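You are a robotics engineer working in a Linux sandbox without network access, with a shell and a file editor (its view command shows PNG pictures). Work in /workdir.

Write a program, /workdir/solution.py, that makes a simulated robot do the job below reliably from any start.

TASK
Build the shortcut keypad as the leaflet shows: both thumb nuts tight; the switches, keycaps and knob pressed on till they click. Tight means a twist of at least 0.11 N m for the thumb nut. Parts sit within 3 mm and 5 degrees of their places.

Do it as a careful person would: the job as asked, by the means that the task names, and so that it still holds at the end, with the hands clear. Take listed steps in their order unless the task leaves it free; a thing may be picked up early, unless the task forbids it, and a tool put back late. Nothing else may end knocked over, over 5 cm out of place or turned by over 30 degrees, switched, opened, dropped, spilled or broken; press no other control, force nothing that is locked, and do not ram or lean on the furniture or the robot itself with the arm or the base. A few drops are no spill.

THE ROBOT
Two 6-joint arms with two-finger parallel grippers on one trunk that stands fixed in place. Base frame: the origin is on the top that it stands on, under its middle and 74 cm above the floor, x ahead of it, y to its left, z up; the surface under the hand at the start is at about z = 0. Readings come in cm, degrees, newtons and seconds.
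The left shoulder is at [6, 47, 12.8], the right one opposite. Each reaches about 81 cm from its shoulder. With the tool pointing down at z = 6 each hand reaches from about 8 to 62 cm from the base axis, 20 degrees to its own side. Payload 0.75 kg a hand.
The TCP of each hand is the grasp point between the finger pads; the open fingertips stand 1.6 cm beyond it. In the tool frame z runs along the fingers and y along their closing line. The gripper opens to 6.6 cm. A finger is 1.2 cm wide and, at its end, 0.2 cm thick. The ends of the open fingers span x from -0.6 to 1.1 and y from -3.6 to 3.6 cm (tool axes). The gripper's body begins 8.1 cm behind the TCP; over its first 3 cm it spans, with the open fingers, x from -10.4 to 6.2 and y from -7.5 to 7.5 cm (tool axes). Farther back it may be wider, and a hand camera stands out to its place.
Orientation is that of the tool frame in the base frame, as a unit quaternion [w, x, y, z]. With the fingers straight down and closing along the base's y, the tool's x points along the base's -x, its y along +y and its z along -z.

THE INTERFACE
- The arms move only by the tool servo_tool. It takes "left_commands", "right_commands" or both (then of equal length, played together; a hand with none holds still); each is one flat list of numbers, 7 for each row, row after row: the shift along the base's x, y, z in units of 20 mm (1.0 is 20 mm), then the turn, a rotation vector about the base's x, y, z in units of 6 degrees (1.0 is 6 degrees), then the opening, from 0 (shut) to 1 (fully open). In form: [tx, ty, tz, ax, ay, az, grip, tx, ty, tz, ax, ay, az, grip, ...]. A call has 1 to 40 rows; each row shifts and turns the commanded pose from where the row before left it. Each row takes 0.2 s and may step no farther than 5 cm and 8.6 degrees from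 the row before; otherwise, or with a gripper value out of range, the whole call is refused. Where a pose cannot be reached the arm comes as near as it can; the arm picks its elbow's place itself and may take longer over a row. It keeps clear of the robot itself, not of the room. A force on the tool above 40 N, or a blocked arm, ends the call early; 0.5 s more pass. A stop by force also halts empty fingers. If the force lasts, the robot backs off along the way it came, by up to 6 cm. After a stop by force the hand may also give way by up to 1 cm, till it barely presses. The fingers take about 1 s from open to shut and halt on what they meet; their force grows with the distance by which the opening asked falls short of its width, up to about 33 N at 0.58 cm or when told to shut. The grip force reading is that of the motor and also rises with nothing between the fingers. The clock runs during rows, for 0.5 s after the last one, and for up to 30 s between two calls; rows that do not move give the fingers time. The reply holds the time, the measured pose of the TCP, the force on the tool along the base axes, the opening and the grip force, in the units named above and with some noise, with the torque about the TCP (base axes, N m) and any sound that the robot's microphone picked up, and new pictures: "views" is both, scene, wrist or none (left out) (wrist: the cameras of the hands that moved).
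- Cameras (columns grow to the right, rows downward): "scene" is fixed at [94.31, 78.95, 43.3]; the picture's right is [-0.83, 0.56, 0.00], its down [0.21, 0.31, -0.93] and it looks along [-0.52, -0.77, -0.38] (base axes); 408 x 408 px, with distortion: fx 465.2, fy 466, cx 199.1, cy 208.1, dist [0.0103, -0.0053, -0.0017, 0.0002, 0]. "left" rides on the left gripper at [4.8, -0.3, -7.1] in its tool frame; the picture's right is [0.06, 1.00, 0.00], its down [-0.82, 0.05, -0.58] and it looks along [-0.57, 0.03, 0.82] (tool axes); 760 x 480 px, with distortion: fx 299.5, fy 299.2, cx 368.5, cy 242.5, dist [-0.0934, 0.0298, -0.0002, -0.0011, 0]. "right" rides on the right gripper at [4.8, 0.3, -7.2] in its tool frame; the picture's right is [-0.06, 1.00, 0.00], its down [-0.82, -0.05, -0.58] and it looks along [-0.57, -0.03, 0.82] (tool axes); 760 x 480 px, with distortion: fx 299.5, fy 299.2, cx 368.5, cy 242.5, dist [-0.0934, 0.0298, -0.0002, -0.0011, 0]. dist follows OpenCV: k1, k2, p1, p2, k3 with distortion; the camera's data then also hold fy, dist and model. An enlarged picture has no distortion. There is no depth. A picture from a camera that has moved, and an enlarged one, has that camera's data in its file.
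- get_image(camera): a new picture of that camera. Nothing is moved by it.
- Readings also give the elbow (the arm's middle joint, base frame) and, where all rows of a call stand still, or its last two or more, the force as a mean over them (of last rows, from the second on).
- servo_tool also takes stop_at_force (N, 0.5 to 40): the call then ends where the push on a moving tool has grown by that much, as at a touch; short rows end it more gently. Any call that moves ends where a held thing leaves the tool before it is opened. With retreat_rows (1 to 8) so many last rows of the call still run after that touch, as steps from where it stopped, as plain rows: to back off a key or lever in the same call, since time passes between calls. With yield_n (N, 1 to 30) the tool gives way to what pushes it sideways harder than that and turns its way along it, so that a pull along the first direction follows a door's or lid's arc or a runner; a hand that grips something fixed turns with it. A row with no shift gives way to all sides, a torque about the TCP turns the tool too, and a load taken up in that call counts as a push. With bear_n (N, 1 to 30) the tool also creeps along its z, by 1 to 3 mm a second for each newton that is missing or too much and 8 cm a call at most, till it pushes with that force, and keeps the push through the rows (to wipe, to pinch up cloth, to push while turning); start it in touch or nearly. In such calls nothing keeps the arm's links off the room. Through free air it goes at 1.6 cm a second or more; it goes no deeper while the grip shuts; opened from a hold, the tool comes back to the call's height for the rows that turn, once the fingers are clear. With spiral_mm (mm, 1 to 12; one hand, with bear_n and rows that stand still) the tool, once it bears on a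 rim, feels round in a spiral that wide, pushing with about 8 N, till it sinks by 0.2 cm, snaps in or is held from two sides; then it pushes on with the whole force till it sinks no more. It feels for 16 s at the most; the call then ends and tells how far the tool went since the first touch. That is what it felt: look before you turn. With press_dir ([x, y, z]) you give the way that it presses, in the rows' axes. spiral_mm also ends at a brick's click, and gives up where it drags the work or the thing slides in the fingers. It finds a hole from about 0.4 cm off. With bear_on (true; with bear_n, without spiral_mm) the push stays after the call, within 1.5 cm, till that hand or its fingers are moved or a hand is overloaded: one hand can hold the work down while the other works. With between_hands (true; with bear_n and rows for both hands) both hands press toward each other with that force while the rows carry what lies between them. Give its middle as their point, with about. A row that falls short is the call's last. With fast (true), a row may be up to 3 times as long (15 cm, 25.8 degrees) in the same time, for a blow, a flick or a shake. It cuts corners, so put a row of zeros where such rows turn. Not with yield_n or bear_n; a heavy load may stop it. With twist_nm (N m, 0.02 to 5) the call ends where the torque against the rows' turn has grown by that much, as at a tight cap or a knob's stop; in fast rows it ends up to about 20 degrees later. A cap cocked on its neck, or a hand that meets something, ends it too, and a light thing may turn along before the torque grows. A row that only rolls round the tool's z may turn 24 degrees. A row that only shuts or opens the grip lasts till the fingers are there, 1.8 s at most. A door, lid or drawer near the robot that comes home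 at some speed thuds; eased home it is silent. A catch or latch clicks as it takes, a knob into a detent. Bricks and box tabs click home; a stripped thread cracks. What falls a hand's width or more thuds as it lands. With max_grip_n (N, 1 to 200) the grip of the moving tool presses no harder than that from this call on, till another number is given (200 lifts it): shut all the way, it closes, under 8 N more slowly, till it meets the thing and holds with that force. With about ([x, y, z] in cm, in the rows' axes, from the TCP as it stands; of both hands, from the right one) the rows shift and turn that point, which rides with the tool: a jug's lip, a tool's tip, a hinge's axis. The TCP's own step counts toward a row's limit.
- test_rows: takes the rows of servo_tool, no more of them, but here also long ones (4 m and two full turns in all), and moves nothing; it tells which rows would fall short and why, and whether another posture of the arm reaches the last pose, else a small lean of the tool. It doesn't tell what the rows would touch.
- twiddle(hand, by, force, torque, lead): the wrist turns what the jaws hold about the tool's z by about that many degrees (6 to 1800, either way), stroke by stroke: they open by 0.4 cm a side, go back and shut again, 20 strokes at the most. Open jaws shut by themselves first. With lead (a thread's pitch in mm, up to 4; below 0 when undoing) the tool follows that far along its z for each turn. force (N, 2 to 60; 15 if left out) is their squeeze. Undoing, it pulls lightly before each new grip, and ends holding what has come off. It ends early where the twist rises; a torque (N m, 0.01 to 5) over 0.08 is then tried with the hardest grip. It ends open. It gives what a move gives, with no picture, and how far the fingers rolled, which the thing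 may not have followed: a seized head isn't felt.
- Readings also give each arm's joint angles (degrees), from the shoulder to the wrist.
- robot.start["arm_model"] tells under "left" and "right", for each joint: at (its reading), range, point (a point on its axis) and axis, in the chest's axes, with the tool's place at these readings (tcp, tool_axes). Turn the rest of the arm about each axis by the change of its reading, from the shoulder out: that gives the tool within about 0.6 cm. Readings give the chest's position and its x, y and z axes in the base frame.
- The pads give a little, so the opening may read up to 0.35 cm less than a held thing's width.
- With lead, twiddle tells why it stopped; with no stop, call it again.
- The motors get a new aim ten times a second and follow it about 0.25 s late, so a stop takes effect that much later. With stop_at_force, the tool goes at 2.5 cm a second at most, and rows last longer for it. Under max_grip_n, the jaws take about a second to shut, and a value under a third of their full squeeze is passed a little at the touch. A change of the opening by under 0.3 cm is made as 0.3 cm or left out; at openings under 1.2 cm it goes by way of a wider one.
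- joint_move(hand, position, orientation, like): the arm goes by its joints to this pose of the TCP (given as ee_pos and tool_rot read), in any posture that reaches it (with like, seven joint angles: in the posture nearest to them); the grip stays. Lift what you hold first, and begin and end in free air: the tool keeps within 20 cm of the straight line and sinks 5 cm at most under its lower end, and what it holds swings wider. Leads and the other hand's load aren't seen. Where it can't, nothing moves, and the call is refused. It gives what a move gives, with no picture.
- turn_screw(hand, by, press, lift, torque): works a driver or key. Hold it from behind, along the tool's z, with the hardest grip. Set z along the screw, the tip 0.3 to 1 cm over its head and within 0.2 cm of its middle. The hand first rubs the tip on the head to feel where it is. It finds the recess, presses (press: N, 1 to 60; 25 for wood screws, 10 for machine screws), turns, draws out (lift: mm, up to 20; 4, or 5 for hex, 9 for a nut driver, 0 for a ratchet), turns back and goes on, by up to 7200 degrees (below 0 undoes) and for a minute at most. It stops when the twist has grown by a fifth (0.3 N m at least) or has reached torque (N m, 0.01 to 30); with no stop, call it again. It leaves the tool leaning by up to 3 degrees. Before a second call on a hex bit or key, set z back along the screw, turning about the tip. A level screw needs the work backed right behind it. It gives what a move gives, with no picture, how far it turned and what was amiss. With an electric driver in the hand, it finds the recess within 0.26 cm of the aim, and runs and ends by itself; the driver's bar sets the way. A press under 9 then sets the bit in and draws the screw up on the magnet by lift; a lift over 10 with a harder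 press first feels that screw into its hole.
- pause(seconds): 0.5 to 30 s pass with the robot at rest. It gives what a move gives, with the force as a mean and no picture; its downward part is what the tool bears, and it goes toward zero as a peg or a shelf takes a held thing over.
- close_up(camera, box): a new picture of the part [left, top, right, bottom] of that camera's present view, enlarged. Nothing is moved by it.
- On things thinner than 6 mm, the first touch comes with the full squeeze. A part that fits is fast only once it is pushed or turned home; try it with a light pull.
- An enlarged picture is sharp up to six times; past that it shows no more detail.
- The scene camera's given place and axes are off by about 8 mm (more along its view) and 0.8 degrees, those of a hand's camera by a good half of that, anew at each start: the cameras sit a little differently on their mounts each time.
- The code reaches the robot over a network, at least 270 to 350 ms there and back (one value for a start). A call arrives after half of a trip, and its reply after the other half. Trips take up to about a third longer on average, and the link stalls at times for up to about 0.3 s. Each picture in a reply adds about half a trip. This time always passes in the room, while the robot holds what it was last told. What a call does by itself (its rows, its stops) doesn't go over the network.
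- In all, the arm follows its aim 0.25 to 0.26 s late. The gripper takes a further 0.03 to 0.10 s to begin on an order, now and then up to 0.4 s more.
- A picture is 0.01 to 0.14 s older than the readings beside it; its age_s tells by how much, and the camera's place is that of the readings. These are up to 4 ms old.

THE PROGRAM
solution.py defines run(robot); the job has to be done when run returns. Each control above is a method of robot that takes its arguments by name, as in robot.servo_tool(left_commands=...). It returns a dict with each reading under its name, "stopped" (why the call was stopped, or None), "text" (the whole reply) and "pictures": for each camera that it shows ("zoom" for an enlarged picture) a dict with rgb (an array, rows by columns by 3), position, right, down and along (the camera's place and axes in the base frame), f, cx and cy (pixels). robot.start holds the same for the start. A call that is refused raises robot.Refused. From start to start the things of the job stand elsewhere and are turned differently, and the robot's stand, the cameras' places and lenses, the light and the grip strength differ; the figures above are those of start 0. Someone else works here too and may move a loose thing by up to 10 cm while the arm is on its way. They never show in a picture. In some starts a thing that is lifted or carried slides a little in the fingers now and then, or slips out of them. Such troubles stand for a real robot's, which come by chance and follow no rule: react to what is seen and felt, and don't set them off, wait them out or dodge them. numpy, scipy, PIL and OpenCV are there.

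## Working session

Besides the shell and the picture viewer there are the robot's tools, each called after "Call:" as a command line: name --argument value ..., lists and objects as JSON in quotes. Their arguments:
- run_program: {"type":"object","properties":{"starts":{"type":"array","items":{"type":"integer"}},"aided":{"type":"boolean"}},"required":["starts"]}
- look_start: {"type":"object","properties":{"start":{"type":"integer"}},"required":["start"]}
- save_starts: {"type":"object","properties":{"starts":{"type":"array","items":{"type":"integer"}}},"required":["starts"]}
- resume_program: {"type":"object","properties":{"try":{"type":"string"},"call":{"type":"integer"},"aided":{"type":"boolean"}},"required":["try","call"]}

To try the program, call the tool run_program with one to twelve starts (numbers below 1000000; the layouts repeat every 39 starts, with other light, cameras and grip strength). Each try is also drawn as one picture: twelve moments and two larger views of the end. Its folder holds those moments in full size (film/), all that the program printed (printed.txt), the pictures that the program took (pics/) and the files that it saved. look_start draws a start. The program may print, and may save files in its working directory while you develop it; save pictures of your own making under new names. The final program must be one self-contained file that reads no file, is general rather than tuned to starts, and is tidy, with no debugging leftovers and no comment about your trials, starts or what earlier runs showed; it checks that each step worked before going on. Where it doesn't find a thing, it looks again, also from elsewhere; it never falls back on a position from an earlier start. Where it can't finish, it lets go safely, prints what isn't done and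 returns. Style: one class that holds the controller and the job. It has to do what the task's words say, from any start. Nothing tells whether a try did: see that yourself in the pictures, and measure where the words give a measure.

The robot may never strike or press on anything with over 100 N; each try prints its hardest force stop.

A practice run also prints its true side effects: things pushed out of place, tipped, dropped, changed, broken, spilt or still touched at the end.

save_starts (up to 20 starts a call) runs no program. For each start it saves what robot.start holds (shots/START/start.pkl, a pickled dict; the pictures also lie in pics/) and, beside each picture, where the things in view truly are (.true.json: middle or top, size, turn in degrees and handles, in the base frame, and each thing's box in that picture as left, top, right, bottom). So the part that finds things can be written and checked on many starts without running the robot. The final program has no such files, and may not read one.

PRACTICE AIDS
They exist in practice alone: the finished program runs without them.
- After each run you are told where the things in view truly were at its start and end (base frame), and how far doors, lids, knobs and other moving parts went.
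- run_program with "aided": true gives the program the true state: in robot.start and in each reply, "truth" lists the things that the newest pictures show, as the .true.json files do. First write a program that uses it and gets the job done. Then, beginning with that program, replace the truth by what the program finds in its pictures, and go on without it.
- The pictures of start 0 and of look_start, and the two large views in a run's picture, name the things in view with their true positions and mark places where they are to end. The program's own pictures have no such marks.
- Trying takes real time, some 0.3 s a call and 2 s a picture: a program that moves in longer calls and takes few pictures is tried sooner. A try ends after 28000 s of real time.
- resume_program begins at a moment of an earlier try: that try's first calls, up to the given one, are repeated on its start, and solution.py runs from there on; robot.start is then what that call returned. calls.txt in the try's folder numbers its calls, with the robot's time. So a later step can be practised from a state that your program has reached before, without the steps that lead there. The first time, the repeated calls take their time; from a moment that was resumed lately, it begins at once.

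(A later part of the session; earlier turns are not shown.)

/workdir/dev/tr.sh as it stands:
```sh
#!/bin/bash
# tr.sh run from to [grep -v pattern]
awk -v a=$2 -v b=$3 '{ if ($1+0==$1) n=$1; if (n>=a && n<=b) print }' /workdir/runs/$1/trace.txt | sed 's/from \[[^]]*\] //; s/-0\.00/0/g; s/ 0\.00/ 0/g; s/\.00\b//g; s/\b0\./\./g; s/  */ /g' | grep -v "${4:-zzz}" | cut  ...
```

View /workdir/runs/033_start26/film.png

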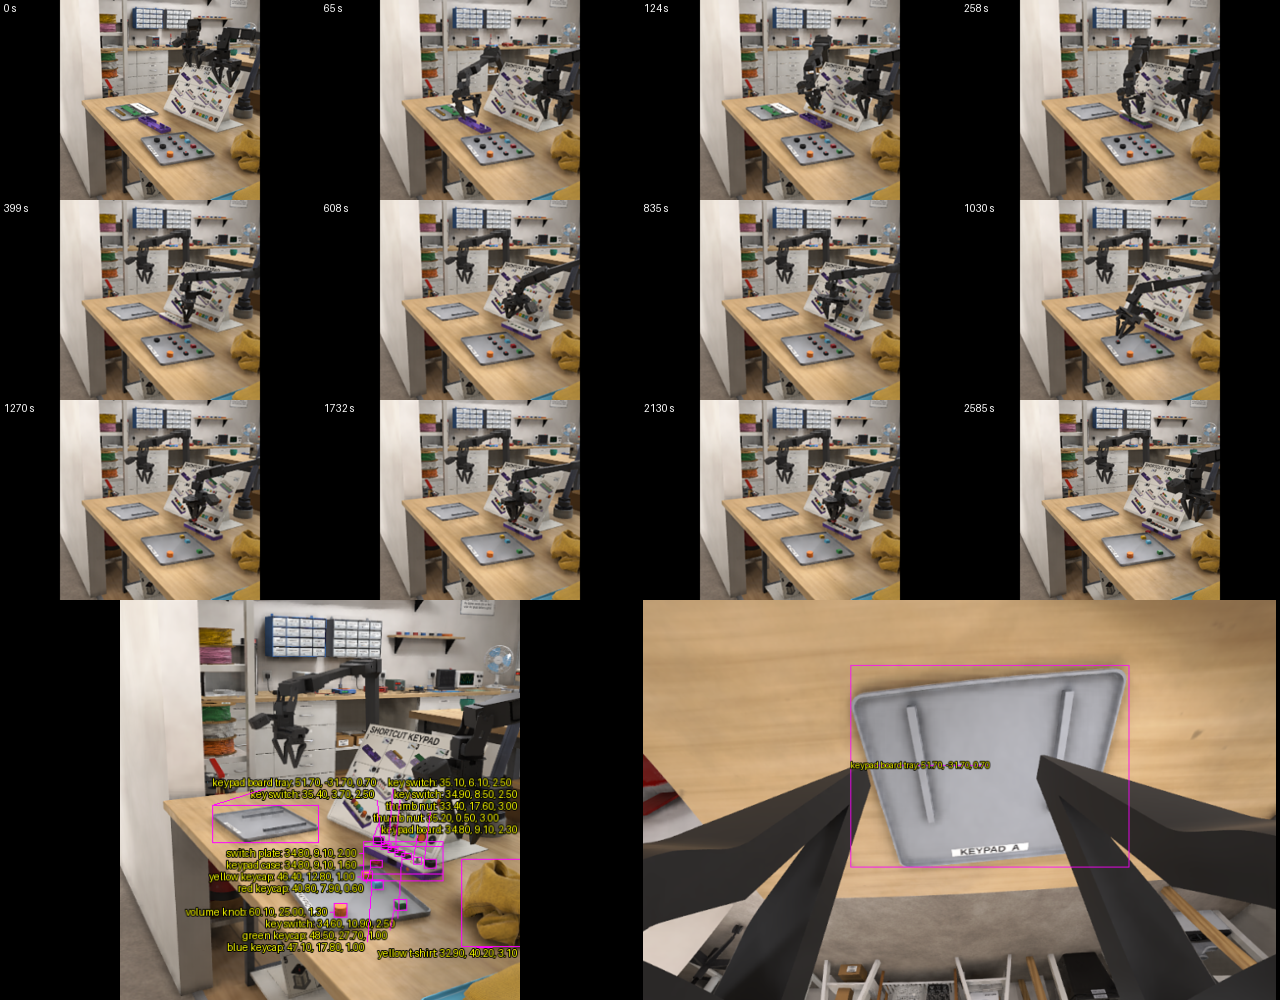

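```bash
cd /workdir; W=220 dev/tr.sh 033_start26 585 640 "xxxx" | cut -c1-220
```

```text
 585 1101.0 > mv l [55.04 16.61 16.39 -16.38 -11.47 125] err [.11 .19 -.21 .26 .09 .05] F [7.6, -4.0, 2.8] sp 3.2
 586 1101.0 . fit tray [53.98 18.40 .11 .08 -.37 83.21] share 1 n 164 true [53.9, 18.7, .6] 83.0 0 d [.08 -.30]
 586 1101.0 . level [53.87 18.38 0 0 0 83.21] twist [-1.68 .57 -1.92] lift .02
 586 1101.0 . fit red [47.67 21.63 .43 .02 .02 82.92] share 1 n 29 true [47.6, 21.9, 1.0] 83.0 0 d [.07 -.27]
 586 1101.0 . fit red [59.63 23.88 .45 .05 -.02 113.73] share .40 n 12 true [47.6, 21.9, 1.0] 83.0 0 d [12.03 1.98]
 586 1101.0 spot_part view red [53.87 18.38 .45] 22 -> [47.68 21.63 .45 0 0 82.92]
 586 1101.0 choose_grasp left red [47.68 21.63 .45 0 0 82.92] ([34.37 4.22 2.98 0 0 93.09],[34.37 4.22 6 0 0 93.09]) -> ([47.68 21.63 .45 0 0 82.92],[.33 0 1.85 0 0 0])
 586 1101.0 pick left red [47.68 21.63 .45 0 0 82.92] [.33 0 1.85 0 0 0]
 587 1105.7 > mv l [47.72 21.95 7.30 0 0 82.92] err [-.13 .17 -.24 .11 .46 .38] F [-2.1, 1.1, -1.4] sp 8.5
 588 1105.7 . fit tray [53.98 18.41 .10 .21 -.36 82.63] share .98 n 58 true [53.9, 18.7, .6] 83.0 0 d [.08 -.29]
 588 1105.7 . level [53.94 18.38 0 0 0 82.63] twist [-2.05 .76 -1.92] lift -.05
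 588 1105.7 . fit red [47.71 21.72 .38 -.05 .01 82.77] share 1 n 51 true [47.6, 21.9, 1.0] 83.0 0 d [.11 -.18]
 589 1105.7 . fit red [47.69 21.73 .38 -.43 -.06 82.51] share .98 n 313 true [47.6, 21.9, 1.0] 83.0 0 d [.09 -.17]
 590 1108.8 > mv l [47.73 22.06 4.23 0 0 82.51] err [.12 -.02 .15 -.44 -.22 -.09] F [-.1, .8, -1.1] sp 9.4
 591 1108.8 . fit red [47.68 21.63 .37 -.08 .01 82.18] share 1 n 51 true [47.6, 21.9, 1.0] 83.0 0 d [.08 -.27]
 592 1108.8 . fit red [47.66 21.64 .38 -.55 -.11 82.19] share .95 n 281 true [47.6, 21.9, 1.0] 83.0 0 d [.06 -.26]
 593 1112.0 > mv l [47.71 21.97 2.23 0 0 82.19] err [0 .01 .08 -.27 -.07 .22] F [3.8, -2.0, 3.1] sp 9.8
 593 1112.0 > st l [47.71 21.97 2.23 0 0 82.19] True F [3.8, -2.0, 3.1] sp 9.8
 594 1113.3 clasp red 1.75 F [2.9, -.4, 8.8]
 595 1115.7 > mv l [47.71 21.97 6.73 0 0 82.19] err [-.16 .08 -.22 .15 .13 -.11] F [-2.2, 1.3, -2.3] sp 8.7 load z 4.62
 596 1115.7 . held red True share .66 n 223 moved [0 .01 .01 -.09 .20 .15] at [47.49 21.73 4.63 .21 .14 82] true [47.5, 21.9, 5.2] 83.0 0 d [-.01 -.17]
 ! 597 servo_tool 1120.1 stopped in row 13 (left hand): the held thing left the tool; the commanded pose is now the measured one {'heard': 'thud', 'stopped in row 13 (left hand)': 'the held thing left the tool; the comma
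Setback with the red keycap: the left hand was stopped (stopped in row 13 (left hand): the held thing left the tool; the commanded pose is now the measured one).
 597 1120.1 recover
 597 1120.1 release left 2
 599 1123.9 > mv l [35.03 5.39 9.91 -.42 .09 92.55] err [.25 -.37 1.17 -1.12 -.65 .60] F [2.0, -2.8, -.8] sp 5.9
 600 1125.9 > mv l [35.28 5.02 11.08 -1.54 -.57 93.14] err [.05 .10 .03 .08 .08 0] F [3.0, -4.4, .6] sp 5.5
 600 1125.9 bring_case 3
 600 1125.9 press_on red -5.40
 600 1125.9 find_part left red
 601 1128.9 > mv l [35.07 3.02 16.39 -20 0 90] err [.18 .16 .05 .02 -.09 .04] F [3.9, -5.1, .9] sp 7.1
 602 1128.9 . fit red [39.65 7.30 2.27 -.01 .04 112.50] share .56 n 26 true [47.5, 21.9, 5.2] 83.0 0 d [-7.85 -14.60]
 602 1128.9 . fit red [27.67 -3.33 2.29 -.02 -.02 103.26] share .48 n 29 true [47.5, 21.9, 5.2] 83.0 0 d [-19.83 -25.23]
 602 1128.9 . fit red [26.29 6.77 2.31 -.01 0 110.26] share 1 n 11 true [47.5, 21.9, 5.2] 83.0 0 d [-21.21 -15.13]
 602 1128.9 spot_part view red [35.07 5.17 2.30] 15 -> None
 602 1128.9 . fit red [40.08 7.89 .23 -.02 -.01 112.89] share .72 n 26 true [47.5, 21.9, 5.2] 83.0 0 d [-7.42 -14.01]
 602 1128.9 . fit red [26.65 -3.83 .20 .02 .01 111.41] share .47 n 16 true [47.5, 21.9, 5.2] 83.0 0 d [-20.85 -25.73]
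 602 1128.9 . fit red [25.60 7.21 .20 0 -.02 112.46] share .83 n 6 true [47.5, 21.9, 5.2] 83.0 0 d [-21.90 -14.69]
 602 1128.9 spot_part view red [35.07 5.17 .20] 15 -> [40.12 7.95 0 0 0 112.89]
 602 1128.9 choose_grasp left red [40.12 7.95 0 0 0 112.89] ([34.37 4.22 2.98 0 0 93.09],[34.37 4.22 6 0 0 93.09]) -> ([40.12 7.95 0 0 0 -157.11],[.33 0 1.85 0 0 0])
 602 1128.9 pick left red [40.12 7.95 0 0 0 -157.11] [.33 0 1.85 0 0 0]
 604 1140.2 > mv l [39.82 7.83 6.85 0 0 -157.11] err [-.19 .34 -.05 .68 .10 .25] F [-2.8, 3.0, -1.2] sp 5.7
 605 1140.2 . fit tray [54.10 18.07 -.01 .20 -.37 82.61] share 1 n 50 true [53.9, 18.7, .6] 83.0 0 d [.20 -.63]
 605 1140.2 . level [54.05 18.04 0 0 0 82.61] twist [-2.46 .84 -1.92] lift .09
 605 1140.2 . fit red [40.27 7.81 .48 -.02 .01 -157.32] share 1 n 49 true [47.5, 21.9, 5.2] 83.0 0 d [-7.23 -14.09]
 606 1140.2 . fit red [40.31 7.85 .67 -.41 .30 -157.62] share .82 n 236 true [47.5, 21.9, 5.2] 83.0 0 d [-7.19 -14.05]
 607 1143.4 > mv l [40 7.72 4.52 0 0 -157.62] err [.12 -.21 .13 -.33 -.26 -.06] F [6.8, -7.5, 1.7] sp 6.0
 608 1143.4 . fit red [40.27 7.80 .61 -.01 .04 -157.76] share 1 n 50 true [47.5, 21.9, 5.2] 83.0 0 d [-7.23 -14.10]
 609 1143.4 . fit red [40.30 7.79 .75 -.01 .98 -158.27] share .79 n 208 true [47.5, 21.9, 5.2] 83.0 0 d [-7.20 -14.11]
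 610 1146.5 > mv l [40 7.67 2.60 0 0 -158.27] err [.07 -.04 .16 -.02 -.09 .03] F [2.1, -3.0, 3.3] sp 6.4
 611 1148.5 > st l [40 7.67 2.60 0 0 -158.27] True (-.1 .7 .2 .0) F [-6.3, 7.2, -1.7] sp 6.4
 612 1149.9 clasp red 1.67 F [5.0, -6.0, 1.0]
 613 1152.5 > mv l [40 7.67 7.10 0 0 -158.27] err [.01 -.06 -.14 -.05 .02 -.22] F [.4, -.6, -1.1] sp 5.4 load z 5.06
 614 1152.5 . held red True share .57 n 117 moved [-.03 0 0 .01 .10 -.01] at [40.17 7.67 4.82 -2.52 6.38 -158.52] true [40.1, 8.2, 4.9] 112.0 180 d [.07 -.53]
 616 1163.3 > mv l [34.35 4.65 8.11 -6.82 -.34 93.12] err [-.08 .05 .06 -.43 .02 -.16] F [.0, -1.1, .1] sp 5.8 load z 6.07
 617 1163.3 . held red True share .85 n 40 moved [-.02 0 0 0 -.01 -.04] at [34.29 4.24 6.07 -.42 .02 92.88] true [34.4, 4.6, 6.2] 4.0 173 d [-.11 -.36]
 617 1163.3 . fit case+plate+jaws [34.31 9.45 .05 -.37 .13 93.59] share .98 n 119 true [34.3, 9.9, 1.6] 95.0 0 d [.01 -.45]
 617 1163.3 . level [34.33 9.50 0 0 0 93.59] twist [-2.15 1.08 -1.91] lift .01
 618 1166.1 > mv l [34.65 4.56 6.51 -6.82 -.40 93.66] err [-.07 .04 -.02 -.21 -.08 -.05] F [1.3, -3.1, -.6] sp 5.1 load z 4.38
 619 1166.1 . held red True share .88 n 40 moved [0 0 0 0 0 -.04] at [34.61 4.15 4.38 -.21 -.08 93.50] true [34.7, 4.5, 4.6] 5.0 173 d [-.09 -.35]
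 619 1166.1 . fit case+plate+jaws [34.36 9.51 .01 -.02 .04 93.52] share .98 n 126 true [34.3, 9.9, 1.6] 95.0 0 d [.06 -.39]
 619 1166.1 . level [34.36 9.51 0 0 0 93.52] twist [-2.10 1.08 -1.91] lift 0
 619 1166.1 lower_on left [-5.40 0 0 0 0 0]
 621 1170.6 > st l [34.67 4.57 5.81 -6.82 -.40 93.62] True (.9 .2 1.1 -.2) (.3 .0 .3 -.2) F [2.1, -3.4, -.1] sp 4.7
 622 1172.6 > mv l [34.67 4.57 4.96 -6.82 -.40 93.62] err [.08 -.03 .83 -.44 -.37 -.08] F [-1.7, 4.1, 14.5] sp 4.1 load z 3.69
 623 1174.6 > mv l [34.67 4.57 6.41 -6.82 -.40 93.62] err [-.14 .06 -.15 .13 .21 -.21] F [-2.5, 3.0, -1.8] sp 5.1 load z 4.15
 624 1174.6 . held red True share .88 n 41 moved [0 0 0 .01 0 -.03] at [34.55 4.19 4.15 .13 .21 93.28] true [34.6, 4.6, 4.4] 5.0 173 d [-.05 -.41]
 624 1174.6 . fit case+plate+jaws [34.35 9.50 0 .06 .03 93.47] share .98 n 127 true [34.3, 9.9, 1.6] 95.0 0 d [.05 -.40]
 624 1174.6 . level [34.35 9.49 0 0 0 93.47] twist [-2.11 1.01 -1.91] lift 0
 625 1177.1 > st l [34.65 4.55 5.80 -6.83 -.41 93.60] True (.3 -.1 -.1 .1) F [.4, -.3, -1.1] sp 4.7
 626 1179.2 > mv l [34.65 4.55 4.95 -6.83 -.41 93.60] err [.13 -.15 .80 -.33 -.22 -.07] F [2.2, -1.5, 16.0] sp 4.1 load z 3.66
 627 1181.2 > mv l [34.65 4.55 6.40 -6.83 -.41 93.60] err [-.03 .02 -.03 .08 -.14 -.17] F [1.2, -1.9, .1] sp 5.1 load z 4.27
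 628 1181.2 . held red True share .88 n 41 moved [.06 0 0 .01 .02 -.03] at [34.65 4.18 4.28 .06 -.14 93.27] true [34.7, 4.5, 4.5] 5.0 178 d [-.05 -.32]
 628 1181.2 . fit case+plate+jaws [34.34 9.49 0 0 .03 93.46] share .98 n 127 true [34.3, 9.9, 1.6] 95.0 0 d [.04 -.41]
 628 1181.2 . level [34.35 9.49 0 0 0 93.46] twist [-2.08 1 -1.91] lift 0
 629 1183.8 > st l [34.58 4.60 5.80 -6.81 -.41 93.63] True (-.2 .0 .0 -.2) F [.7, -2.0, -.2] sp 4.6
 630 1185.8 > mv l [34.58 4.60 4.95 -6.81 -.41 93.63] err [.03 -.10 .76 -.74 -.50 -.16] F [1.9, -1.8, 17.5] sp 4.0 load z 3.62
 631 1187.7 > mv l [34.58 4.60 6.40 -6.81 -.41 93.63] err [-.04 .01 .22 -.26 -.17 -.19] F [-.3, .7, -.9] sp 5.0 load z 4.53
 632 1187.7 . held red True share .88 n 37 moved [.01 0 0 .01 .01 -.03] at [34.57 4.22 4.53 -.27 -.16 93.24] true [34.6, 4.6, 4.8] 4.0 177 d [-.03 -.38]
 632 1187.7 . fit case+plate+jaws [34.36 9.46 -.01 -.10 .01 93.53] share .98 n 124 true [34.3, 9.9, 1.6] 95.0 0 d [.06 -.44]
 632 1187.7 . level [34.36 9.47 0 0 0 93.53] twist [-2.02 1.08 -1.91] lift 0
 633 1190.3 > st l [34.74 4.36 5.80 -6.79 -.43 93.73] True (-.1 .1 1.0 .1) F [.5, -.1, -.5] sp 4.7
 634 1192.2 > mv l [34.74 4.36 4.95 -6.79 -.43 93.73] err [.06 -.09 .78 -.74 -.58 -.17] F [2.1, -2.7, 17.8] sp 4.2 load z 3.64
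 635 1194.3 > mv l [34.74 4.36 6.40 -6.79 -.43 93.73] err [.02 .03 -.14 0 -.13 .35] F [1.4, -2.5, -.3] sp 5.1 load z 4.16
 636 1194.3 . held red True share 1 n 45 moved [.01 0 0 0 .01 -.05] at [34.79 4.02 4.16 -.01 -.13 93.83] true [34.8, 4.4, 4.4] 5.0 178 d [-.01 -.38]
 636 1194.3 . fit case+plate+jaws [34.40 9.47 .01 .04 .02 93.92] share .98 n 126 true [34.3, 9.9, 1.6] 95.0 0 d [.10 -.43]
 636 1194.3 . level [34.40 9.47 0 0 0 93.92] twist [-2.03 1.03 -1.91] lift 0
```

```bash
cd /workdir; cat src/a_geometry.py src/b_shapes.py src/c_vision.py; cat dev/lib.py
```

```text
"""Builds the shortcut keypad with two arms, finding every part by fitting its shape to the hand cameras' pictures.

Lengths are in cm. A pose is a 4 x 4 matrix. A part's frame lies in the middle of its underside, with z up and,
for the long parts, x toward the knob's end.
"""
from itertools import cycle, islice, product
from types import SimpleNamespace as Record

import cv2
import numpy as np
from numpy.linalg import inv, norm
from scipy.ndimage import label, minimum_filter, minimum_filter1d
from scipy.spatial import ConvexHull
from scipy.spatial.transform import Rotation

UP = np.array([0, 0, 1.0])
DOWN = np.diag([-1.0, 1, -1])
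FINGERTIP, PAD_MIDDLE, ROLL_AXIS = 1.6, 0.33, 0.08


# ---------------------------------------------------------------- poses

def turn(vector):
    """The rotation matrix of a rotation vector."""
    return cv2.Rodrigues(np.asarray(vector, float))[0]


def turn_of(rotation):
    return Rotation.from_matrix(rotation).as_rotvec()


def pose(position=(0, 0, 0), rotation=None):
    matrix = np.eye(4)
    matrix[:3, 3] = position
    if rotation is not None:
        matrix[:3, :3] = rotation
    return matrix


def flat(x=0.0, y=0.0, z=0.0, yaw=0.0):
    return pose((x, y, z), turn(UP * np.radians(yaw)))


def yaw_of(frame):
    return np.degrees(np.arctan2(frame[1, 0] - frame[0, 1], frame[0, 0] + frame[1, 1]))


def lean_of(frame):
    return np.degrees(np.arccos(np.clip(abs(frame[2, 2]), 0, 1)))


def raised(frame, height):
    return pose(UP * height) @ frame


def carry(frame, points):
    return np.asarray(points, float) @ frame[:3, :3].T + frame[:3, 3]


def between(first, second):
    """Shift and turn from one pose to another, in the first one's axes."""
    change = inv(first) @ second
    return np.r_[change[:3, 3], turn_of(change[:3, :3])]


def stepped(frame, change):
    return frame @ pose(change[:3], turn(change[3:]))


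def wrap(angle, period=360):
    return (angle + period / 2) % period - period / 2


def righting(axis):
    """The smallest rotation vector that stands an axis upright."""
    across = np.cross(axis, UP)
    return across * np.arctan2(norm(across), axis[2]) / (norm(across) + 1e-12)


def facing(yaw, tilt=0.0):
    """A tool pointing down whose camera looks toward yaw; a positive tilt swings the wrist that way too."""
    return turn(UP * np.radians(yaw)) @ turn((0, np.radians(tilt), 0)) @ DOWN


def pinching(point, yaw, tilt=0.0, across=PAD_MIDDLE):
    """The tool pose that has the fingertips at a point: their middle, or another spot across their width."""
    return pose(point, facing(yaw, tilt)) @ flat(-across, 0, -FINGERTIP)


def levelled(frame, z):
    return flat(*frame[:2, 3], z, yaw_of(frame))


# ---------------------------------------------------------------- the arm

UPPER_ARM, FOREARM, HAND_LENGTH = np.array([5.955, 0, 30]), 30.0, 19.97
FULL_OPENING = 6.6
ROLL_LIMIT = 166


def chain(shoulder, joints):
    """The tool's pose and the Jacobian at these joint angles."""
    links = (UP * 0, UPPER_ARM, UP * FOREARM, UP * 0, UP * 0, UP * HAND_LENGTH)
    rotation, point, points, axes = np.eye(3), shoulder, [], []
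    for axis, angle, link in zip(np.eye(3)[[2, 1, 1, 2, 1, 2]], joints, links):
        points.append(point)
        axes.append(rotation @ axis)
        rotation = rotation @ turn(axis * angle)
        point = point + rotation @ link
    return pose(point, rotation), np.vstack([np.cross(axes, point - np.array(points)).T, np.transpose(axes)])


def arm_angles(wrist):
    """Waist, shoulder and elbow angles for wrist positions measured from the shoulder."""
    upper, crook = norm(UPPER_ARM), np.arctan2(UPPER_ARM[0], UPPER_ARM[2])
    x, y, z = np.moveaxis(wrist, -1, 0)
    bend = np.arccos(np.clip((x * x + y * y + z * z - upper ** 2 - FOREARM ** 2) / (2 * upper * FOREARM), -1, 0.995))
    rise = np.arctan2(np.hypot(x, y), z) - np.arctan2(FOREARM * np.sin(bend), upper + FOREARM * np.cos(bend))
    return np.arctan2(y, x), rise - crook, bend + crook


def joints_for(shoulder, tool):
    waist, rise, bend = arm_angles(tool[:3, 3] - HAND_LENGTH * tool[:3, 2] - shoulder)
    rest = (turn(UP * waist) @ turn((0, rise + bend, 0))).T @ tool[:3, :3]
    return np.array([waist, rise, bend, np.arctan2(rest[1, 2], rest[0, 2]), np.arccos(rest[2, 2]),
                     np.arctan2(rest[2, 1], -rest[2, 0])])


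# ---------------------------------------------------------------- shapes: lists of convex solids and flat marks

def oblong(length, width, z, x=0.0, y=0.0):
    return np.array([(x + a * length / 2, y + b * width / 2, z) for a, b in ((1, 1), (-1, 1), (-1, -1), (1, -1))])


def circle(diameter, z, x=0.0, y=0.0, sides=24):
    angle = (np.arange(sides) + 0.5) * 2 * np.pi / sides
    return np.c_[x + diameter / 2 * np.cos(angle), y + diameter / 2 * np.sin(angle), np.full(sides, float(z))]


def rounded(length, width, radius, z):
    corner = circle(2 * radius, z, sides=16)
    return corner + np.sign(corner) * (length / 2 - radius, width / 2 - radius, 0)


def solid(paint, *rings, creases=False, hollow=False, silent=False, rough=0.0):
    """The hull of some rings, from which the true surface departs by rough.

    Each edge holds its ends, its two faces' normals and a point on its inner side.
    """
    points = np.vstack(rings)
    hull = ConvexHull(points)
    normals = hull.equations[:, :3]
    edges = [(*points[np.delete(corners, k)], normals[i], normals[j], points.mean(0))
             for i, (corners, neighbours) in enumerate(zip(hull.simplices, hull.neighbors))
             for k, j in enumerate(neighbours) if i < j and normals[i] @ normals[j] < 0.9999]
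    return Record(paint=paint, planes=np.unique(hull.equations.round(5), axis=0), points=points, creases=creases,
                  hollow=hollow, rough=rough, edges=np.array(edges)[:0 if silent else None])


def block(paint, xs, ys, zs, **options):
    return solid(paint, [(x, y, z) for x in xs for y in ys for z in zs], **options)


def mark(paint, ring, hole=False, creases=False):
    middle = ring.mean(0)
    edges = [(a, b, UP, UP * creases, a + b - middle if hole else middle) for a, b in zip(ring, np.roll(ring, -1, 0))]
    return Record(paint=paint, planes=None, points=ring, creases=creases, rough=0.0, edges=np.array(edges))


STUDS = ((8.6, 0.5), (-8.6, 0.5))
KEYS = dict(red=-5.4, yellow=-3.0, green=-0.6, blue=1.8)
KEY_PITCH, DIAL = 2.4, 5.08
STUD_TOP, PLATE_TOP, TRAY_FLOOR = 3.2, 2.3, 0.45


def case_shape():
    pieces = [block('purple', (-10.18, 10.18), (-2.685, 2.685), (0.2, 0.45))]
    for x, y in STUDS:
        end = np.sign(x)
        pieces += [block('purple', (end * 9.81, end * 10.18), (-2.685, 2.685), (0.2, 1.8), creases=True),
                   block('purple', (end * 5.56, end * 5.87), (-1.15, 1.15), (0.45, 1), creases=True),
                   solid('purple', circle(1.4, 0.45, x, y, 12), circle(1.4, 1.6, x, y, 12)),
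                   solid('grey', *(circle(d, z, x, y, 12) for d, z in ((0.62, 1.6), (0.62, 2.98), (0.38, STUD_TOP))))]
        for side in (-1, 1):
            pieces += [block('purple', (end * 1.61, end * 9.81), (side * 2.315, side * 2.685), (0.2, 1.8), creases=True),
                       block('purple', (end * 3.61, end * 5.56), (side * 0.84, side * 1.15), (0.45, 1), creases=True)]
    return pieces


def board_shape():
    return [block('green', (-9.58, 9.58), (-2.13, 2.13), (0, 0.16)),
            *(mark('green', circle(0.69, 0.16, x, y, 12), hole=True) for x, y in STUDS),
            *(mark('green', circle(0.3, 0.16, x, 0, 8), hole=True) for x in KEYS.values()),
            solid('grey', oblong(1.2, 1.2, 0.16, DIAL), oblong(1.2, 1.2, 0.9, DIAL), silent=True),
            solid('grey', circle(0.6, 0.9, DIAL, 0, 12), circle(0.6, 1.78, DIAL, 0, 12), silent=True)]


def plate_shape():
    return [block('white', (-10.2, 10.2), (-2.695, 2.695), (0, 0.5), silent=True), mark('white', oblong(20.4, 5.39, 0.5)),
            *(mark('white', oblong(1.425, 1.425, 0.5, x), hole=True) for x in (*KEYS.values(), DIAL)),
            *(mark('white', circle(0.68, 0.5, x, y, 12), hole=True) for x, y in STUDS)]


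def finger_shape(side):
    """One finger about its inner face: the blade that shows as an outline, and the knuckle that only hides things."""
    blade = np.vstack([oblong(1.0, 0.175, 1.6, 0.333, 0.08), oblong(4.96, 2.61, -5.4, -0.29, 2.025)])
    knuckle = [(x, y, z) for x in (-3, 2.3) for y, z in ((1.3, -1.2), (4, -2), (5, -7), (1.3, -7))]
    return [solid('dark', blade * (1, side, 1)), solid('dark', np.multiply(knuckle, (1, side, 1)), silent=True)]


FINGERS = {side: finger_shape(side) for side in (-1, 1)}
SHAPES = dict(
    case=case_shape(), board=board_shape(), plate=plate_shape(),
    weight=[solid('brass', oblong(11, 1.6, 0), oblong(11, 1.6, 0.94), oblong(10.88, 1.48, 1.0))],
    tray=[solid('grey', rounded(23.4, 21.4, 1.27, 0), rounded(24, 22, 1.27, 1.16), hollow=True)],
    leaflet=[solid('grey', oblong(42, 19.3, 0, -21, 9.65), oblong(42, 0.2, 26.5, -21, 13.6))],
    nut=[solid('dark', circle(2.43, 0.4), circle(2.43, 1.4), rough=0.07)],
    knob=[solid('orange', circle(2.4, 0), circle(2.4, 1.6), circle(2.2, 1.7), rough=0.05)],
    switch=[solid('dark', oblong(1.35, 1.35, 0), oblong(1.35, 1.35, 0.5)),
            solid('dark', oblong(1.558, 1.558, 0.5), oblong(1.558, 1.558, 0.834), oblong(1.243, 1.243, 1.105), creases=True),
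            mark('red', oblong(0.72, 0.72, 1.13)), block('red', (-0.2, 0.2), (-0.2, 0.2), (1.1, 1.5), silent=True)],
    **{colour: [solid(colour, oblong(1.766, 1.766, 0), oblong(1.766, 1.766, 0.79), oblong(1.446, 1.446, 1.172), creases=True)]
       for colour in KEYS})


def hiding(shape):
    """A shape that covers what lies behind it but has no outline of its own to be fitted."""
    return [Record(**{**vars(piece), 'edges': piece.edges[:0]}) for piece in shape]


def jaws(tool, opening):
    return [(shape, tool @ flat(0, side * opening / 2)) for side, shape in FINGERS.items()]


# ---------------------------------------------------------------- pictures

HUES = dict(purple=(268, 30, 0.37), green=(140, 35, 0.37), red=(0, 17, 0.5), yellow=(47, 14, 0.7), blue=(200, 25, 0.4),
            orange=(26, 12, 0.75), brass=(40, 22, 0.75))


def view_of(picture):
    rgb = cv2.GaussianBlur(picture['rgb'].astype(np.float32) / 255, (0, 0), 0.7)
    lens = np.array([[picture['f'], 0, picture['cx']], [0, picture.get('fy', picture['f']), picture['cy']], [0, 0, 1]])
    axes = Rotation.from_matrix(np.transpose([picture['right'], picture['down'], picture['along']])).as_matrix()
    return Record(rgb=rgb, hsv=cv2.cvtColor(rgb, cv2.COLOR_RGB2HSV), lens=lens, size=np.array(rgb.shape[1::-1]), maps={}, blockers=[],
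                  dist=np.array(picture.get('dist', np.zeros(5)), float), pose=pose(picture['position'], axes))


def likeness(paint, hsv):
    """Grows by about one from the surroundings to a surface of this paint."""
    hue, saturation, value = np.moveaxis(hsv, -1, 0)
    if paint in HUES:
        middle, span, vivid = HUES[paint]
        return (np.clip(2.5 - 1.5 * np.abs(wrap(hue - middle)) / span, 0, 1)
                * np.clip((saturation - 0.22) / (vivid - 0.22), 0, 1) * np.clip(value / 0.06 - 1, 0, 1))
    if paint == 'dark':
        return -1.4 * np.log(value + 0.03)
    if paint == 'grey':
        return np.clip((0.36 - saturation) / 0.15, 0, 1) * np.clip(value / 0.1 - 1, 0, 1)
    return 2 * np.log(value * (1 - saturation) + 0.05)


def paint_map(view, paint):
    if paint not in view.maps:
        view.maps[paint] = likeness(paint, view.hsv).astype(np.float32)
    return view.maps[paint]


def project(view, points):
    """Pixels of points given in the camera's frame."""
    x, y = (points[:, :2] / np.maximum(points[:, 2:], 0.3)).T
    k1, k2, p1, p2, k3 = view.dist
    r = np.minimum(x * x + y * y, 4)
    scale = 1 + r * (k1 + r * (k2 + r * k3))
    bent = np.c_[x * scale + 2 * p1 * x * y + p2 * (r + 2 * x * x), y * scale + p1 * (r + 2 * y * y) + 2 * p2 * x * y]
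    return bent * np.diag(view.lens)[:2] + view.lens[:2, 2]


def rays(view, pixels):
    pixels = np.asarray(pixels, float).reshape(-1, 1, 2)
    plain = cv2.undistortPointsIter(pixels, view.lens, view.dist, None, None, (cv2.TERM_CRITERIA_COUNT, 12, 0))[:, 0]
    return np.c_[plain, np.ones(len(plain))]


def in_frame(view, pixels, border=4):
    return (pixels > border).all(-1) & (pixels < view.size - 1 - border).all(-1)


def lookup(image, pixels):
    pixels = pixels.astype(np.float32)
    return cv2.remap(image, pixels[..., 0], pixels[..., 1], cv2.INTER_LINEAR, borderMode=cv2.BORDER_REPLICATE)


def first_hits(directions, bodies):
    """Depth, body number and paint of the first solid that each ray from the camera meets."""
    depth, owner = np.full(len(directions), np.inf), np.full(len(directions), -1)
    paint = np.full(len(directions), '', 'U8')
    for index, (shape, place) in enumerate(bodies):
        local, eye = directions @ place[:3, :3], inv(place)[:3, 3]
        for piece in shape:
            if piece.planes is not None:
                slope = piece.planes[:, :3] @ local.T + 1e-12
                reach = -(piece.planes[:, :3] @ eye + piece.planes[:, 3])[:, None] / slope
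                enter, leave = np.where(slope < 0, reach, 0).max(0), np.where(slope > 0, reach, np.inf).min(0)
                surface = leave if piece.hollow else enter
                hit = (enter < leave) & (surface < depth)
                depth[hit], owner[hit], paint[hit] = surface[hit], index, piece.paint
    return depth, owner, paint


def outline(view, bodies, others, spacing=5.0):
    """Points along the visible edges of some bodies, with their pixels and outward normals in the picture."""
    parts = []
    for index, (shape, place) in enumerate(bodies):
        eye = inv(place)[:3, 3]
        for piece in shape:
            start, end, first, second, inner = piece.edges.transpose(1, 0, 2)
            front = [((eye - start) * normal).sum(1) > 0 for normal in (first, second)]
            crease = front[0] & front[1] & piece.creases & ((first * second).sum(1) < 0.95)
            use = (front[0] != front[1]) | crease
            start, end, inner = (carry(place, points[use]) for points in (start, end, inner))
            count = np.clip(norm(project(view, start) - project(view, end), axis=1) / spacing, 1, 80).astype(int)
            k = np.repeat(np.arange(len(start)), count)
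            share = (np.arange(len(k)) - np.repeat(np.cumsum(count) - count, count) + 0.5) / count[k]
            parts.append((start[k] + share[:, None] * (end - start)[k], (end - start)[k], inner[k], crease[use][k],
                          *(np.full(len(k), value) for value in (index, piece.planes is None, piece.paint, piece.rough))))
    columns = [np.concatenate(column) for column in zip(*parts)]
    shown = (columns[0][:, 2] > 1) & in_frame(view, project(view, columns[0]))
    if not shown.any():
        return None
    point, along, inner, crease, owner, marked, paint, rough = (column[shown] for column in columns)
    at = project(view, point)
    tangent = project(view, point + 1e-3 * along) - at
    normal = tangent[:, ::-1] * (1, -1) / (norm(tangent, axis=1, keepdims=True) + 1e-12)
    normal *= np.sign(((at - project(view, point + 1e-3 * (inner - point))) * normal).sum(1))[:, None]
    hits = first_hits(rays(view, np.vstack([at - 2.5 * normal, at, at + 3 * normal])), [*bodies, *others])
    depth, whose, seen = (hit.reshape(3, -1) for hit in hits)
    free = depth > point[:, 2] - 0.05
    keep = free[1] & (whose[0] == owner) & (free[2] | (whose[2] == owner))
    keep &= crease | marked | ((seen[0] == paint) & (seen[2] != paint))
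    if not (keep & ~crease).any():
        return None
    return Record(point=point[keep], at=at[keep], normal=normal[keep], paint=paint[keep], crease=crease[keep],
                  slop=(rough * view.lens[0, 0] / point[:, 2])[keep])


def painted(view, samples, pixels):
    found = np.zeros(pixels.shape[:-1], np.float32)
    for paint in set(samples.paint):
        rows = samples.paint == paint
        found[rows] = lookup(paint_map(view, paint), pixels[rows])
    return found


def best_shift(view, samples, reach):
    """The shift of a whole outline that best puts its paints inside it and other colours outside."""
    grid = np.arange(-20, 21) * reach / 20
    shifts = np.stack(np.meshgrid(grid, grid), -1).reshape(-1, 2)
    at, gap = samples.at[:, None] + shifts, (2 + reach / 12) * samples.normal[:, None]
    score = np.clip(painted(view, samples, at - gap) - painted(view, samples, at + gap), -1, 1)[~samples.crease].mean(0)
    score = cv2.GaussianBlur(score.reshape(41, 41), (0, 0), 1).ravel()
    return shifts[np.argmax(score - 0.04 * (shifts ** 2).sum(1) / reach ** 2)]


def edge_offsets(view, samples, reach):
    """For each outline point: how far along its normal the picture shows a fitting edge, and how clearly."""
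    steps = np.arange(-reach - 2.5, reach + 2.51, 0.5)
    at = samples.at[:, None] + steps[:, None] * samples.normal[:, None]
    aside = 1.5 * samples.normal[:, None, ::-1] * (1, -1)
    rgb = sum(lookup(view.rgb, at + k * aside) for k in (-1, 0, 1)) / 3
    like = painted(view, samples, at)
    slope = norm(rgb[:, 6:-2] - rgb[:, 2:-6], axis=2)
    middle = slope[:, 1:-1]
    drop = np.where(samples.crease[:, None], 0.5 * (reach < 5), np.minimum(like[:, :-10] - like[:, 10:], 1))
    peaks = (middle >= slope[:, :-2]) & (middle > slope[:, 2:])
    score = np.sqrt(middle) * drop * peaks * (1 - 0.5 * (steps[5:-5] / reach) ** 2)
    best, rows = score.argmax(1), np.arange(len(score))
    before, peak, after = (slope[rows, best + k] for k in range(3))
    offset = steps[5 + best] + 0.25 * np.clip((before - after) / (before - 2 * peak + after - 1e-9), -1, 1)
    return offset, np.clip(score[rows, best] / 0.2, 0, 1) * (score[rows, best] > 0.04)


def fit(view, group, guess, spread, others=(), search=0, reaches=(12, 8, 5, 3, 2.5, 2), prior=None):
    """Lays a rigid group of (shape, place) onto the picture's edges; all poses are in the camera's frame.

    spread tells how far the prior may be off, in cm and degrees along the group's axes. The result's share is the
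    part of the outline that the picture confirms.
    """
    prior = guess if prior is None else prior
    stiffness = np.diag(1 / np.r_[spread[:3], np.radians(spread[3:])] ** 2)
    place = guess
    for reach in (0,) * bool(search) + tuple(reaches):
        samples = outline(view, [(shape, place @ at) for shape, at in group], others)
        if samples is None:
            return Record(pose=guess, share=0.0, count=0, samples=None)
        if reach:
            offset, trust = edge_offsets(view, samples, reach + round(np.median(samples.slop)))
        else:
            offset, trust = samples.normal @ best_shift(view, samples, search), np.ones(len(samples.at))
        goal, local = samples.at + offset[:, None] * samples.normal, carry(inv(place), samples.point)
        scale, softening = (max(reach / 3, 0.6) + samples.slop, 2 if reach < 5 else 1) if reach else (4, 0)

        def miss(frame):
            return ((project(view, carry(frame, local)) - goal) * samples.normal).sum(1)

        for _ in range(4):
            errors = miss(place)
            slopes = np.transpose([(miss(stepped(place, change)) - errors) / 1e-4 for change in np.eye(6) * 1e-4])
            weight = trust / (1 + (errors / scale) ** 2) ** softening / (2 * scale) ** 2
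            curvature = slopes.T * weight @ slopes + stiffness
            pull = slopes.T @ (weight * errors) + stiffness @ between(prior, place)
            place = stepped(place, -np.linalg.solve(curvature, pull))
    samples.good = (trust > 0) & (np.abs(miss(place)) < 1.2 + samples.slop)
    return Record(pose=place, share=samples.good[~samples.crease].mean(), count=int(samples.good.sum()), samples=samples,
                  doubt=np.sqrt(np.diag(inv(curvature))))


def clear_of_fingers(view):
    """A picture that is 1 wherever the camera sees past its own fingers."""
    if 'clear' not in view.maps:
        clear = np.ones(view.size[::-1], np.float32)
        for shape, place in view.blockers:
            for piece in shape:
                points = carry(place, np.linspace(piece.points[:, None], piece.points, 8).reshape(-1, 3))
                pixels = project(view, points[(norm(points[:, :2], axis=1) < 2 * points[:, 2])])
                if len(pixels):
                    cv2.fillConvexPoly(clear, cv2.convexHull(pixels.astype(np.int32)), 0)
        view.maps['clear'] = clear
    return view.maps['clear']


def scan(view, group, middle, radius, yaws, step):
    """Slides a group's outline over a level patch of the room. Gives the few places that suit it best."""
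    to_camera, rows = inv(view.pose), []
    grid = np.stack(np.meshgrid(*[np.arange(-7, 8) * step] * 2, [0]), -1).reshape(-1, 3)
    count = np.ceil(radius / step / 15 - 0.5)
    for tile in product(*[np.arange(-count, count + 1) * 15 * step] * 2, [0]):
        for yaw in yaws:
            centre = np.add(middle, tile)
            samples = outline(view, [(shape, to_camera @ flat(*centre, yaw) @ at) for shape, at in group], [], 4)
            if samples is None:
                continue
            use = np.flatnonzero(~samples.crease)
            use = use[::len(use) // 70 + 1]
            probes, normal = Record(paint=samples.paint[use]), samples.normal[use, None]
            points = samples.point[use, None] + grid @ to_camera[:3, :3].T
            at = project(view, points.reshape(-1, 3)).reshape(len(use), -1, 2)
            gap = normal * (1.5 + np.abs(((at - samples.at[use, None]) * normal).sum(2)).max(1) / 18)[:, None, None]
            seen = lookup(clear_of_fingers(view), at + gap) * lookup(clear_of_fingers(view), at - gap) * in_frame(view, at)
            contrast = np.clip(painted(view, probes, at - gap) - painted(view, probes, at + gap), -1, 1)
            score = (contrast * seen).sum(0) / np.maximum(seen.sum(0), max(0.7 * len(use), 20))
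            rows.append(np.c_[score, centre + grid, np.full(len(grid), yaw)])
    rows, spots = np.vstack([np.zeros((0, 5)), *rows]), []
    rows = rows[(rows[:, 0] > 0.12) & (norm(rows[:, 1:4] - middle, axis=1) < radius)]
    while len(rows) and len(spots) < 7:
        best = rows[rows[:, 0].argmax()]
        spots.append(flat(*best[1:]))
        rows = rows[norm(rows[:, 1:3] - best[1:3], axis=1) > 6 * step]
    return spots
import glob
exec(''.join(open(f).read() for f in sorted(glob.glob('/workdir/src/[a-f]_*.py')))+open('/workdir/src/dev_hooks.py').read())
import json
def rv(run, n):
    """view n of a run"""
    vs = sorted(glob.glob(f'/workdir/runs/{run}/v*.pkl')); ps = [p for p in sorted(glob.glob(f'/workdir/runs/{run}/pics/*.png'), key=lambda p: int(os.path.basename(p).split('_')[0])) if not os.path.basename(p).startswith('000_')]
    i = vs.index(f'/workdir/runs/{run}/v{n:04d}.pkl'); v = Record(**pickle.load(open(vs[i], 'rb')))
    v.rgb = cv2.GaussianBlur(cv2.imread(ps[i - len(vs)])[..., ::-1].astype(np.float32) / 255, (0, 0), 0.7); v.hsv = cv2.cvtColor(v.rgb, cv2.COLOR_RGB2HSV); v.maps = {}
    return v
def views(run): return [int(p[-8:-4]) for p in sorted(glob.glob(f'/workdir/runs/{run}/v*.pkl'))]
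```

```bash
cd /workdir; ls -l --time-style=full-iso runs/033_start25/log.pkl runs/033_start25/v00{03,04,05}* runs/033_start26/log.pkl 2>/dev/null | cut -c30-; cat dev/t42.py; python3 dev/t42.py 033 knob | cut -c1-200
```

```text
587 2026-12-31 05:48:17.404879325 +0000 runs/033_start25/log.pkl
325 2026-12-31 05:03:08.452765066 +0000 runs/033_start25/v0003.jpg
694 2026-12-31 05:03:08.456793270 +0000 runs/033_start25/v0003.pkl
125 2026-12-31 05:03:23.410921036 +0000 runs/033_start25/v0005.jpg
401 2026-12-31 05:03:23.412136257 +0000 runs/033_start25/v0005.pkl
367 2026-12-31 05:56:41.260900577 +0000 runs/033_start26/log.pkl
import pickle,re,glob,sys,numpy as np
part=sys.argv[2]; TN=dict(nut='thumb nut',knob='volume knob',switch='key switch')
for p in sorted(glob.glob(f'/workdir/runs/{sys.argv[1]}*/')):
    L=pickle.load(open(p+'log.pkl','rb')); T=open(p+'trace.txt').read().split('\n')
    def th(n,name):
        t=L[n-1][2].get('truth'); t=t['things'] if isinstance(t,dict) else t or []
        return [x for x in t if name in x['name']]
    held=None; on=False
    for i,l in enumerate(T):
        if ' pick ' in l: held=l.split()[4]; tilt=l.split('[')[2].split()[4]; on=False
        if ' lower_on ' in l: on=held==part; seat=np.array(l.split('[')[1].split()[:2],float)
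        if ' release ' in l or 'recover' in l: on=False
        if on and '> mv' in l and '> st' in T[i-1]:
            n=int(l.split()[0]); o=''
            for k in (n-1,n):
                c=th(k,'keypad case')[0]; y=np.radians(c['yaw']); R=np.array([[np.cos(y),np.sin(y)],[-np.sin(y),np.cos(y)]])
                ts=[(R@(np.array(t['centre'][:2])-c['centre'][:2])-seat,t) for t in th(k,TN.get(part,part))]
                if not ts: continue
                d,t=min(ts,key=lambda a:np.linalg.norm(a[0])); o+=' | d %5.2f %5.2f zc %.1f tilt %s'%(*d,t['centre'][2],t['tilt'])
            print(p.split('/')[-2][9:],n,l.split()[4],tilt[:2],'z',l.split('load z')[1],'Fz',re.search(r'F \[.*?, .*?, (.*?)\]',l)[1],o)
22 761 l -0 z  3.16 Fz 3.9  | d  0.02  0.09 zc 4.5 tilt 0 | d  0.02 -0.01 zc 3.9 tilt 1
23 763 l -0 z  3.37 Fz 15.0  | d -0.06  0.06 zc 4.7 tilt 0 | d -0.16  0.07 zc 4.2 tilt 1
23 769 l -0 z  3.40 Fz 15.8  | d -0.06  0.06 zc 4.7 tilt 1 | d -0.16  0.07 zc 4.2 tilt 1
23 775 l -0 z  3.42 Fz 12.6  | d  0.05  0.15 zc 4.6 tilt 1 | d  0.05  0.15 zc 4.2 tilt 1
23 784 l -0 z  3.32 Fz 12.0  | d -0.16 -0.03 zc 4.6 tilt 1 | d -0.06 -0.04 zc 4.2 tilt 1
23 813 l -0 z  3.42 Fz 15.2  | d -0.16  0.07 zc 4.6 tilt 0 | d -0.06  0.06 zc 4.2 tilt 1
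23 818 l -0 z  3.39 Fz 11.9  | d  0.06  0.25 zc 4.6 tilt 1 | d -0.05  0.16 zc 4.2 tilt 1
23 826 l -0 z  3.36 Fz 15.1  | d  0.03 -0.15 zc 4.6 tilt 1 | d  0.04 -0.05 zc 4.2 tilt 1
23 832 l -0 z  3.38 Fz 15.4  | d -0.16  0.07 zc 4.6 tilt 2 | d -0.15  0.17 zc 4.2 tilt 2
23 862 l -0 z  3.44 Fz 15.3  | d -0.06  0.06 zc 4.6 tilt 0 | d -0.06 -0.04 zc 4.2 tilt 1
23 868 l -0 z  2.87 Fz 3.6  | d  0.14 -0.05 zc 4.5 tilt 1 | d  0.14  0.04 zc 3.7 tilt 1
24 734 l -0 z  2.97 Fz 3.6  | d  0.04 -0.05 zc 4.6 tilt 1 | d  0.04 -0.05 zc 3.8 tilt 1
25 1039 l -0 z  3.42 Fz 15.4  | d -0.07  0.04 zc 4.6 tilt 1 | d -0.18 -0.16 zc 4.2 tilt 0
25 1046 l -0 z  3.41 Fz 14.8  | d  0.03  0.03 zc 4.5 tilt 1 | d -0.08 -0.06 zc 4.2 tilt 0
25 1053 l -0 z  3.34 Fz 5.8  | d  0.13  0.13 zc 4.6 tilt 0 | d  0.03  0.03 zc 4.2 tilt 0
25 1062 l -0 z  3.41 Fz 17.4  | d -0.18 -0.06 zc 4.5 tilt 1 | d -0.29 -0.25 zc 4.2 tilt 1
25 1095 l -0 z  3.41 Fz 14.6  | d  0.03  0.03 zc 4.6 tilt 0 | d  0.03  0.03 zc 4.2 tilt 0
25 1100 l -0 z  3.41 Fz 14.6  | d -0.07  0.04 zc 4.7 tilt 0 | d -0.07  0.04 zc 4.2 tilt 1
25 1108 l -0 z  3.47 Fz 15.3  | d -0.08 -0.16 zc 4.6 tilt 1 | d -0.19 -0.26 zc 4.2 tilt 1
25 1113 l -0 z  3.44 Fz 16.9  | d -0.27  0.05 zc 4.6 tilt 1 | d -0.28 -0.05 zc 4.2 tilt 1
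25 1145 l -0 z  3.37 Fz 11.2  | d  0.03  0.03 zc 4.6 tilt 0 | d  0.03  0.03 zc 4.1 tilt 0
25 1156 l -0 z  2.97 Fz 3.8  | d  0.12 -0.07 zc 4.6 tilt 0 | d  0.02 -0.07 zc 3.8 tilt 0
28 720 l -0 z  3.12 Fz 3.5  | d -0.08 -0.07 zc 4.6 tilt 0 | d  0.02  0.02 zc 4.0 tilt 1
29 697 l -0 z  3.08 Fz 3.9  | d -0.06  0.11 zc 4.6 tilt 0 | d  0.06  0.03 zc 3.9 tilt 3
30 685 l 12 z  3.40 Fz 14.4  | d -0.08  0.03 zc 4.6 tilt 0 | d -0.18  0.03 zc 4.2 tilt 1
30 692 l 12 z  3.66 Fz 18.8  | d  0.12  0.02 zc 4.4 tilt 3 | d  0.12 -0.08 zc 4.3 tilt 3
30 697 l 12 z  3.20 Fz 4.4  | d  0.13  0.12 zc 4.3 tilt 3 | d  0.03  0.12 zc 3.7 tilt 3
30 713 l 12 z  3.20 Fz 6.9  | d -0.07  0.13 zc 4.0 tilt 6 | d -0.07  0.13 zc 3.5 tilt 5
30 743 l -0 z  3.34 Fz 15.5  | d -0.08  0.03 zc 4.5 tilt 0 | d -0.08  0.03 zc 4.1 tilt 0
30 748 l -0 z  3.44 Fz 15.4  | d -0.07  0.23 zc 4.6 tilt 0 | d -0.07  0.23 zc 4.2 tilt 0
30 753 l -0 z  3.39 Fz 10.0  | d  0.12  0.02 zc 4.6 tilt 0 | d  0.02 -0.08 zc 4.2 tilt 0
30 758 l -0 z  3.41 Fz 15.2  | d -0.07  0.13 zc 4.6 tilt 0 | d -0.07  0.13 zc 4.2 tilt 1
30 788 l -0 z  2.89 Fz 3.5  | d  0.03  0.22 zc 4.6 tilt 1 | d  0.03  0.12 zc 3.7 tilt 1
31 716 l -0 z  3.04 Fz 3.1  | d  0.02  0.03 zc 4.6 tilt 1 | d  0.04  0.13 zc 3.8 tilt 1
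32 709 l -0 z  3.03 Fz 4.8  | d  0.17 -0.06 zc 4.5 tilt 1 | d  0.07 -0.07 zc 3.8 tilt 1
33 683 l 12 z  2.95 Fz 3.8  | d  0.03 -0.03 zc 4.6 tilt 1 | d  0.03 -0.03 zc 3.7 tilt 1
34 687 l -0 z  3.38 Fz 13.7  | d  0.02 -0.02 zc 4.7 tilt 0 | d  0.03 -0.12 zc 4.2 tilt 0
34 692 l -0 z  3.35 Fz 12.3  | d  0.02 -0.02 zc 4.6 tilt 0 | d  0.03 -0.12 zc 4.1 tilt 0
34 703 l -0 z  3.48 Fz 14.1  | d  0.22 -0.01 zc 4.7 tilt 0 | d  0.22 -0.01 zc 4.2 tilt 0
34 708 l -0 z  3.47 Fz 15.3  | d -0.07 -0.23 zc 4.5 tilt 0 | d -0.07 -0.23 zc 4.2 tilt 0
34 737 l -0 z  3.01 Fz 3.9  | d  0.02 -0.02 zc 4.6 tilt 0 | d  0.03 -0.12 zc 3.8 tilt 0
```

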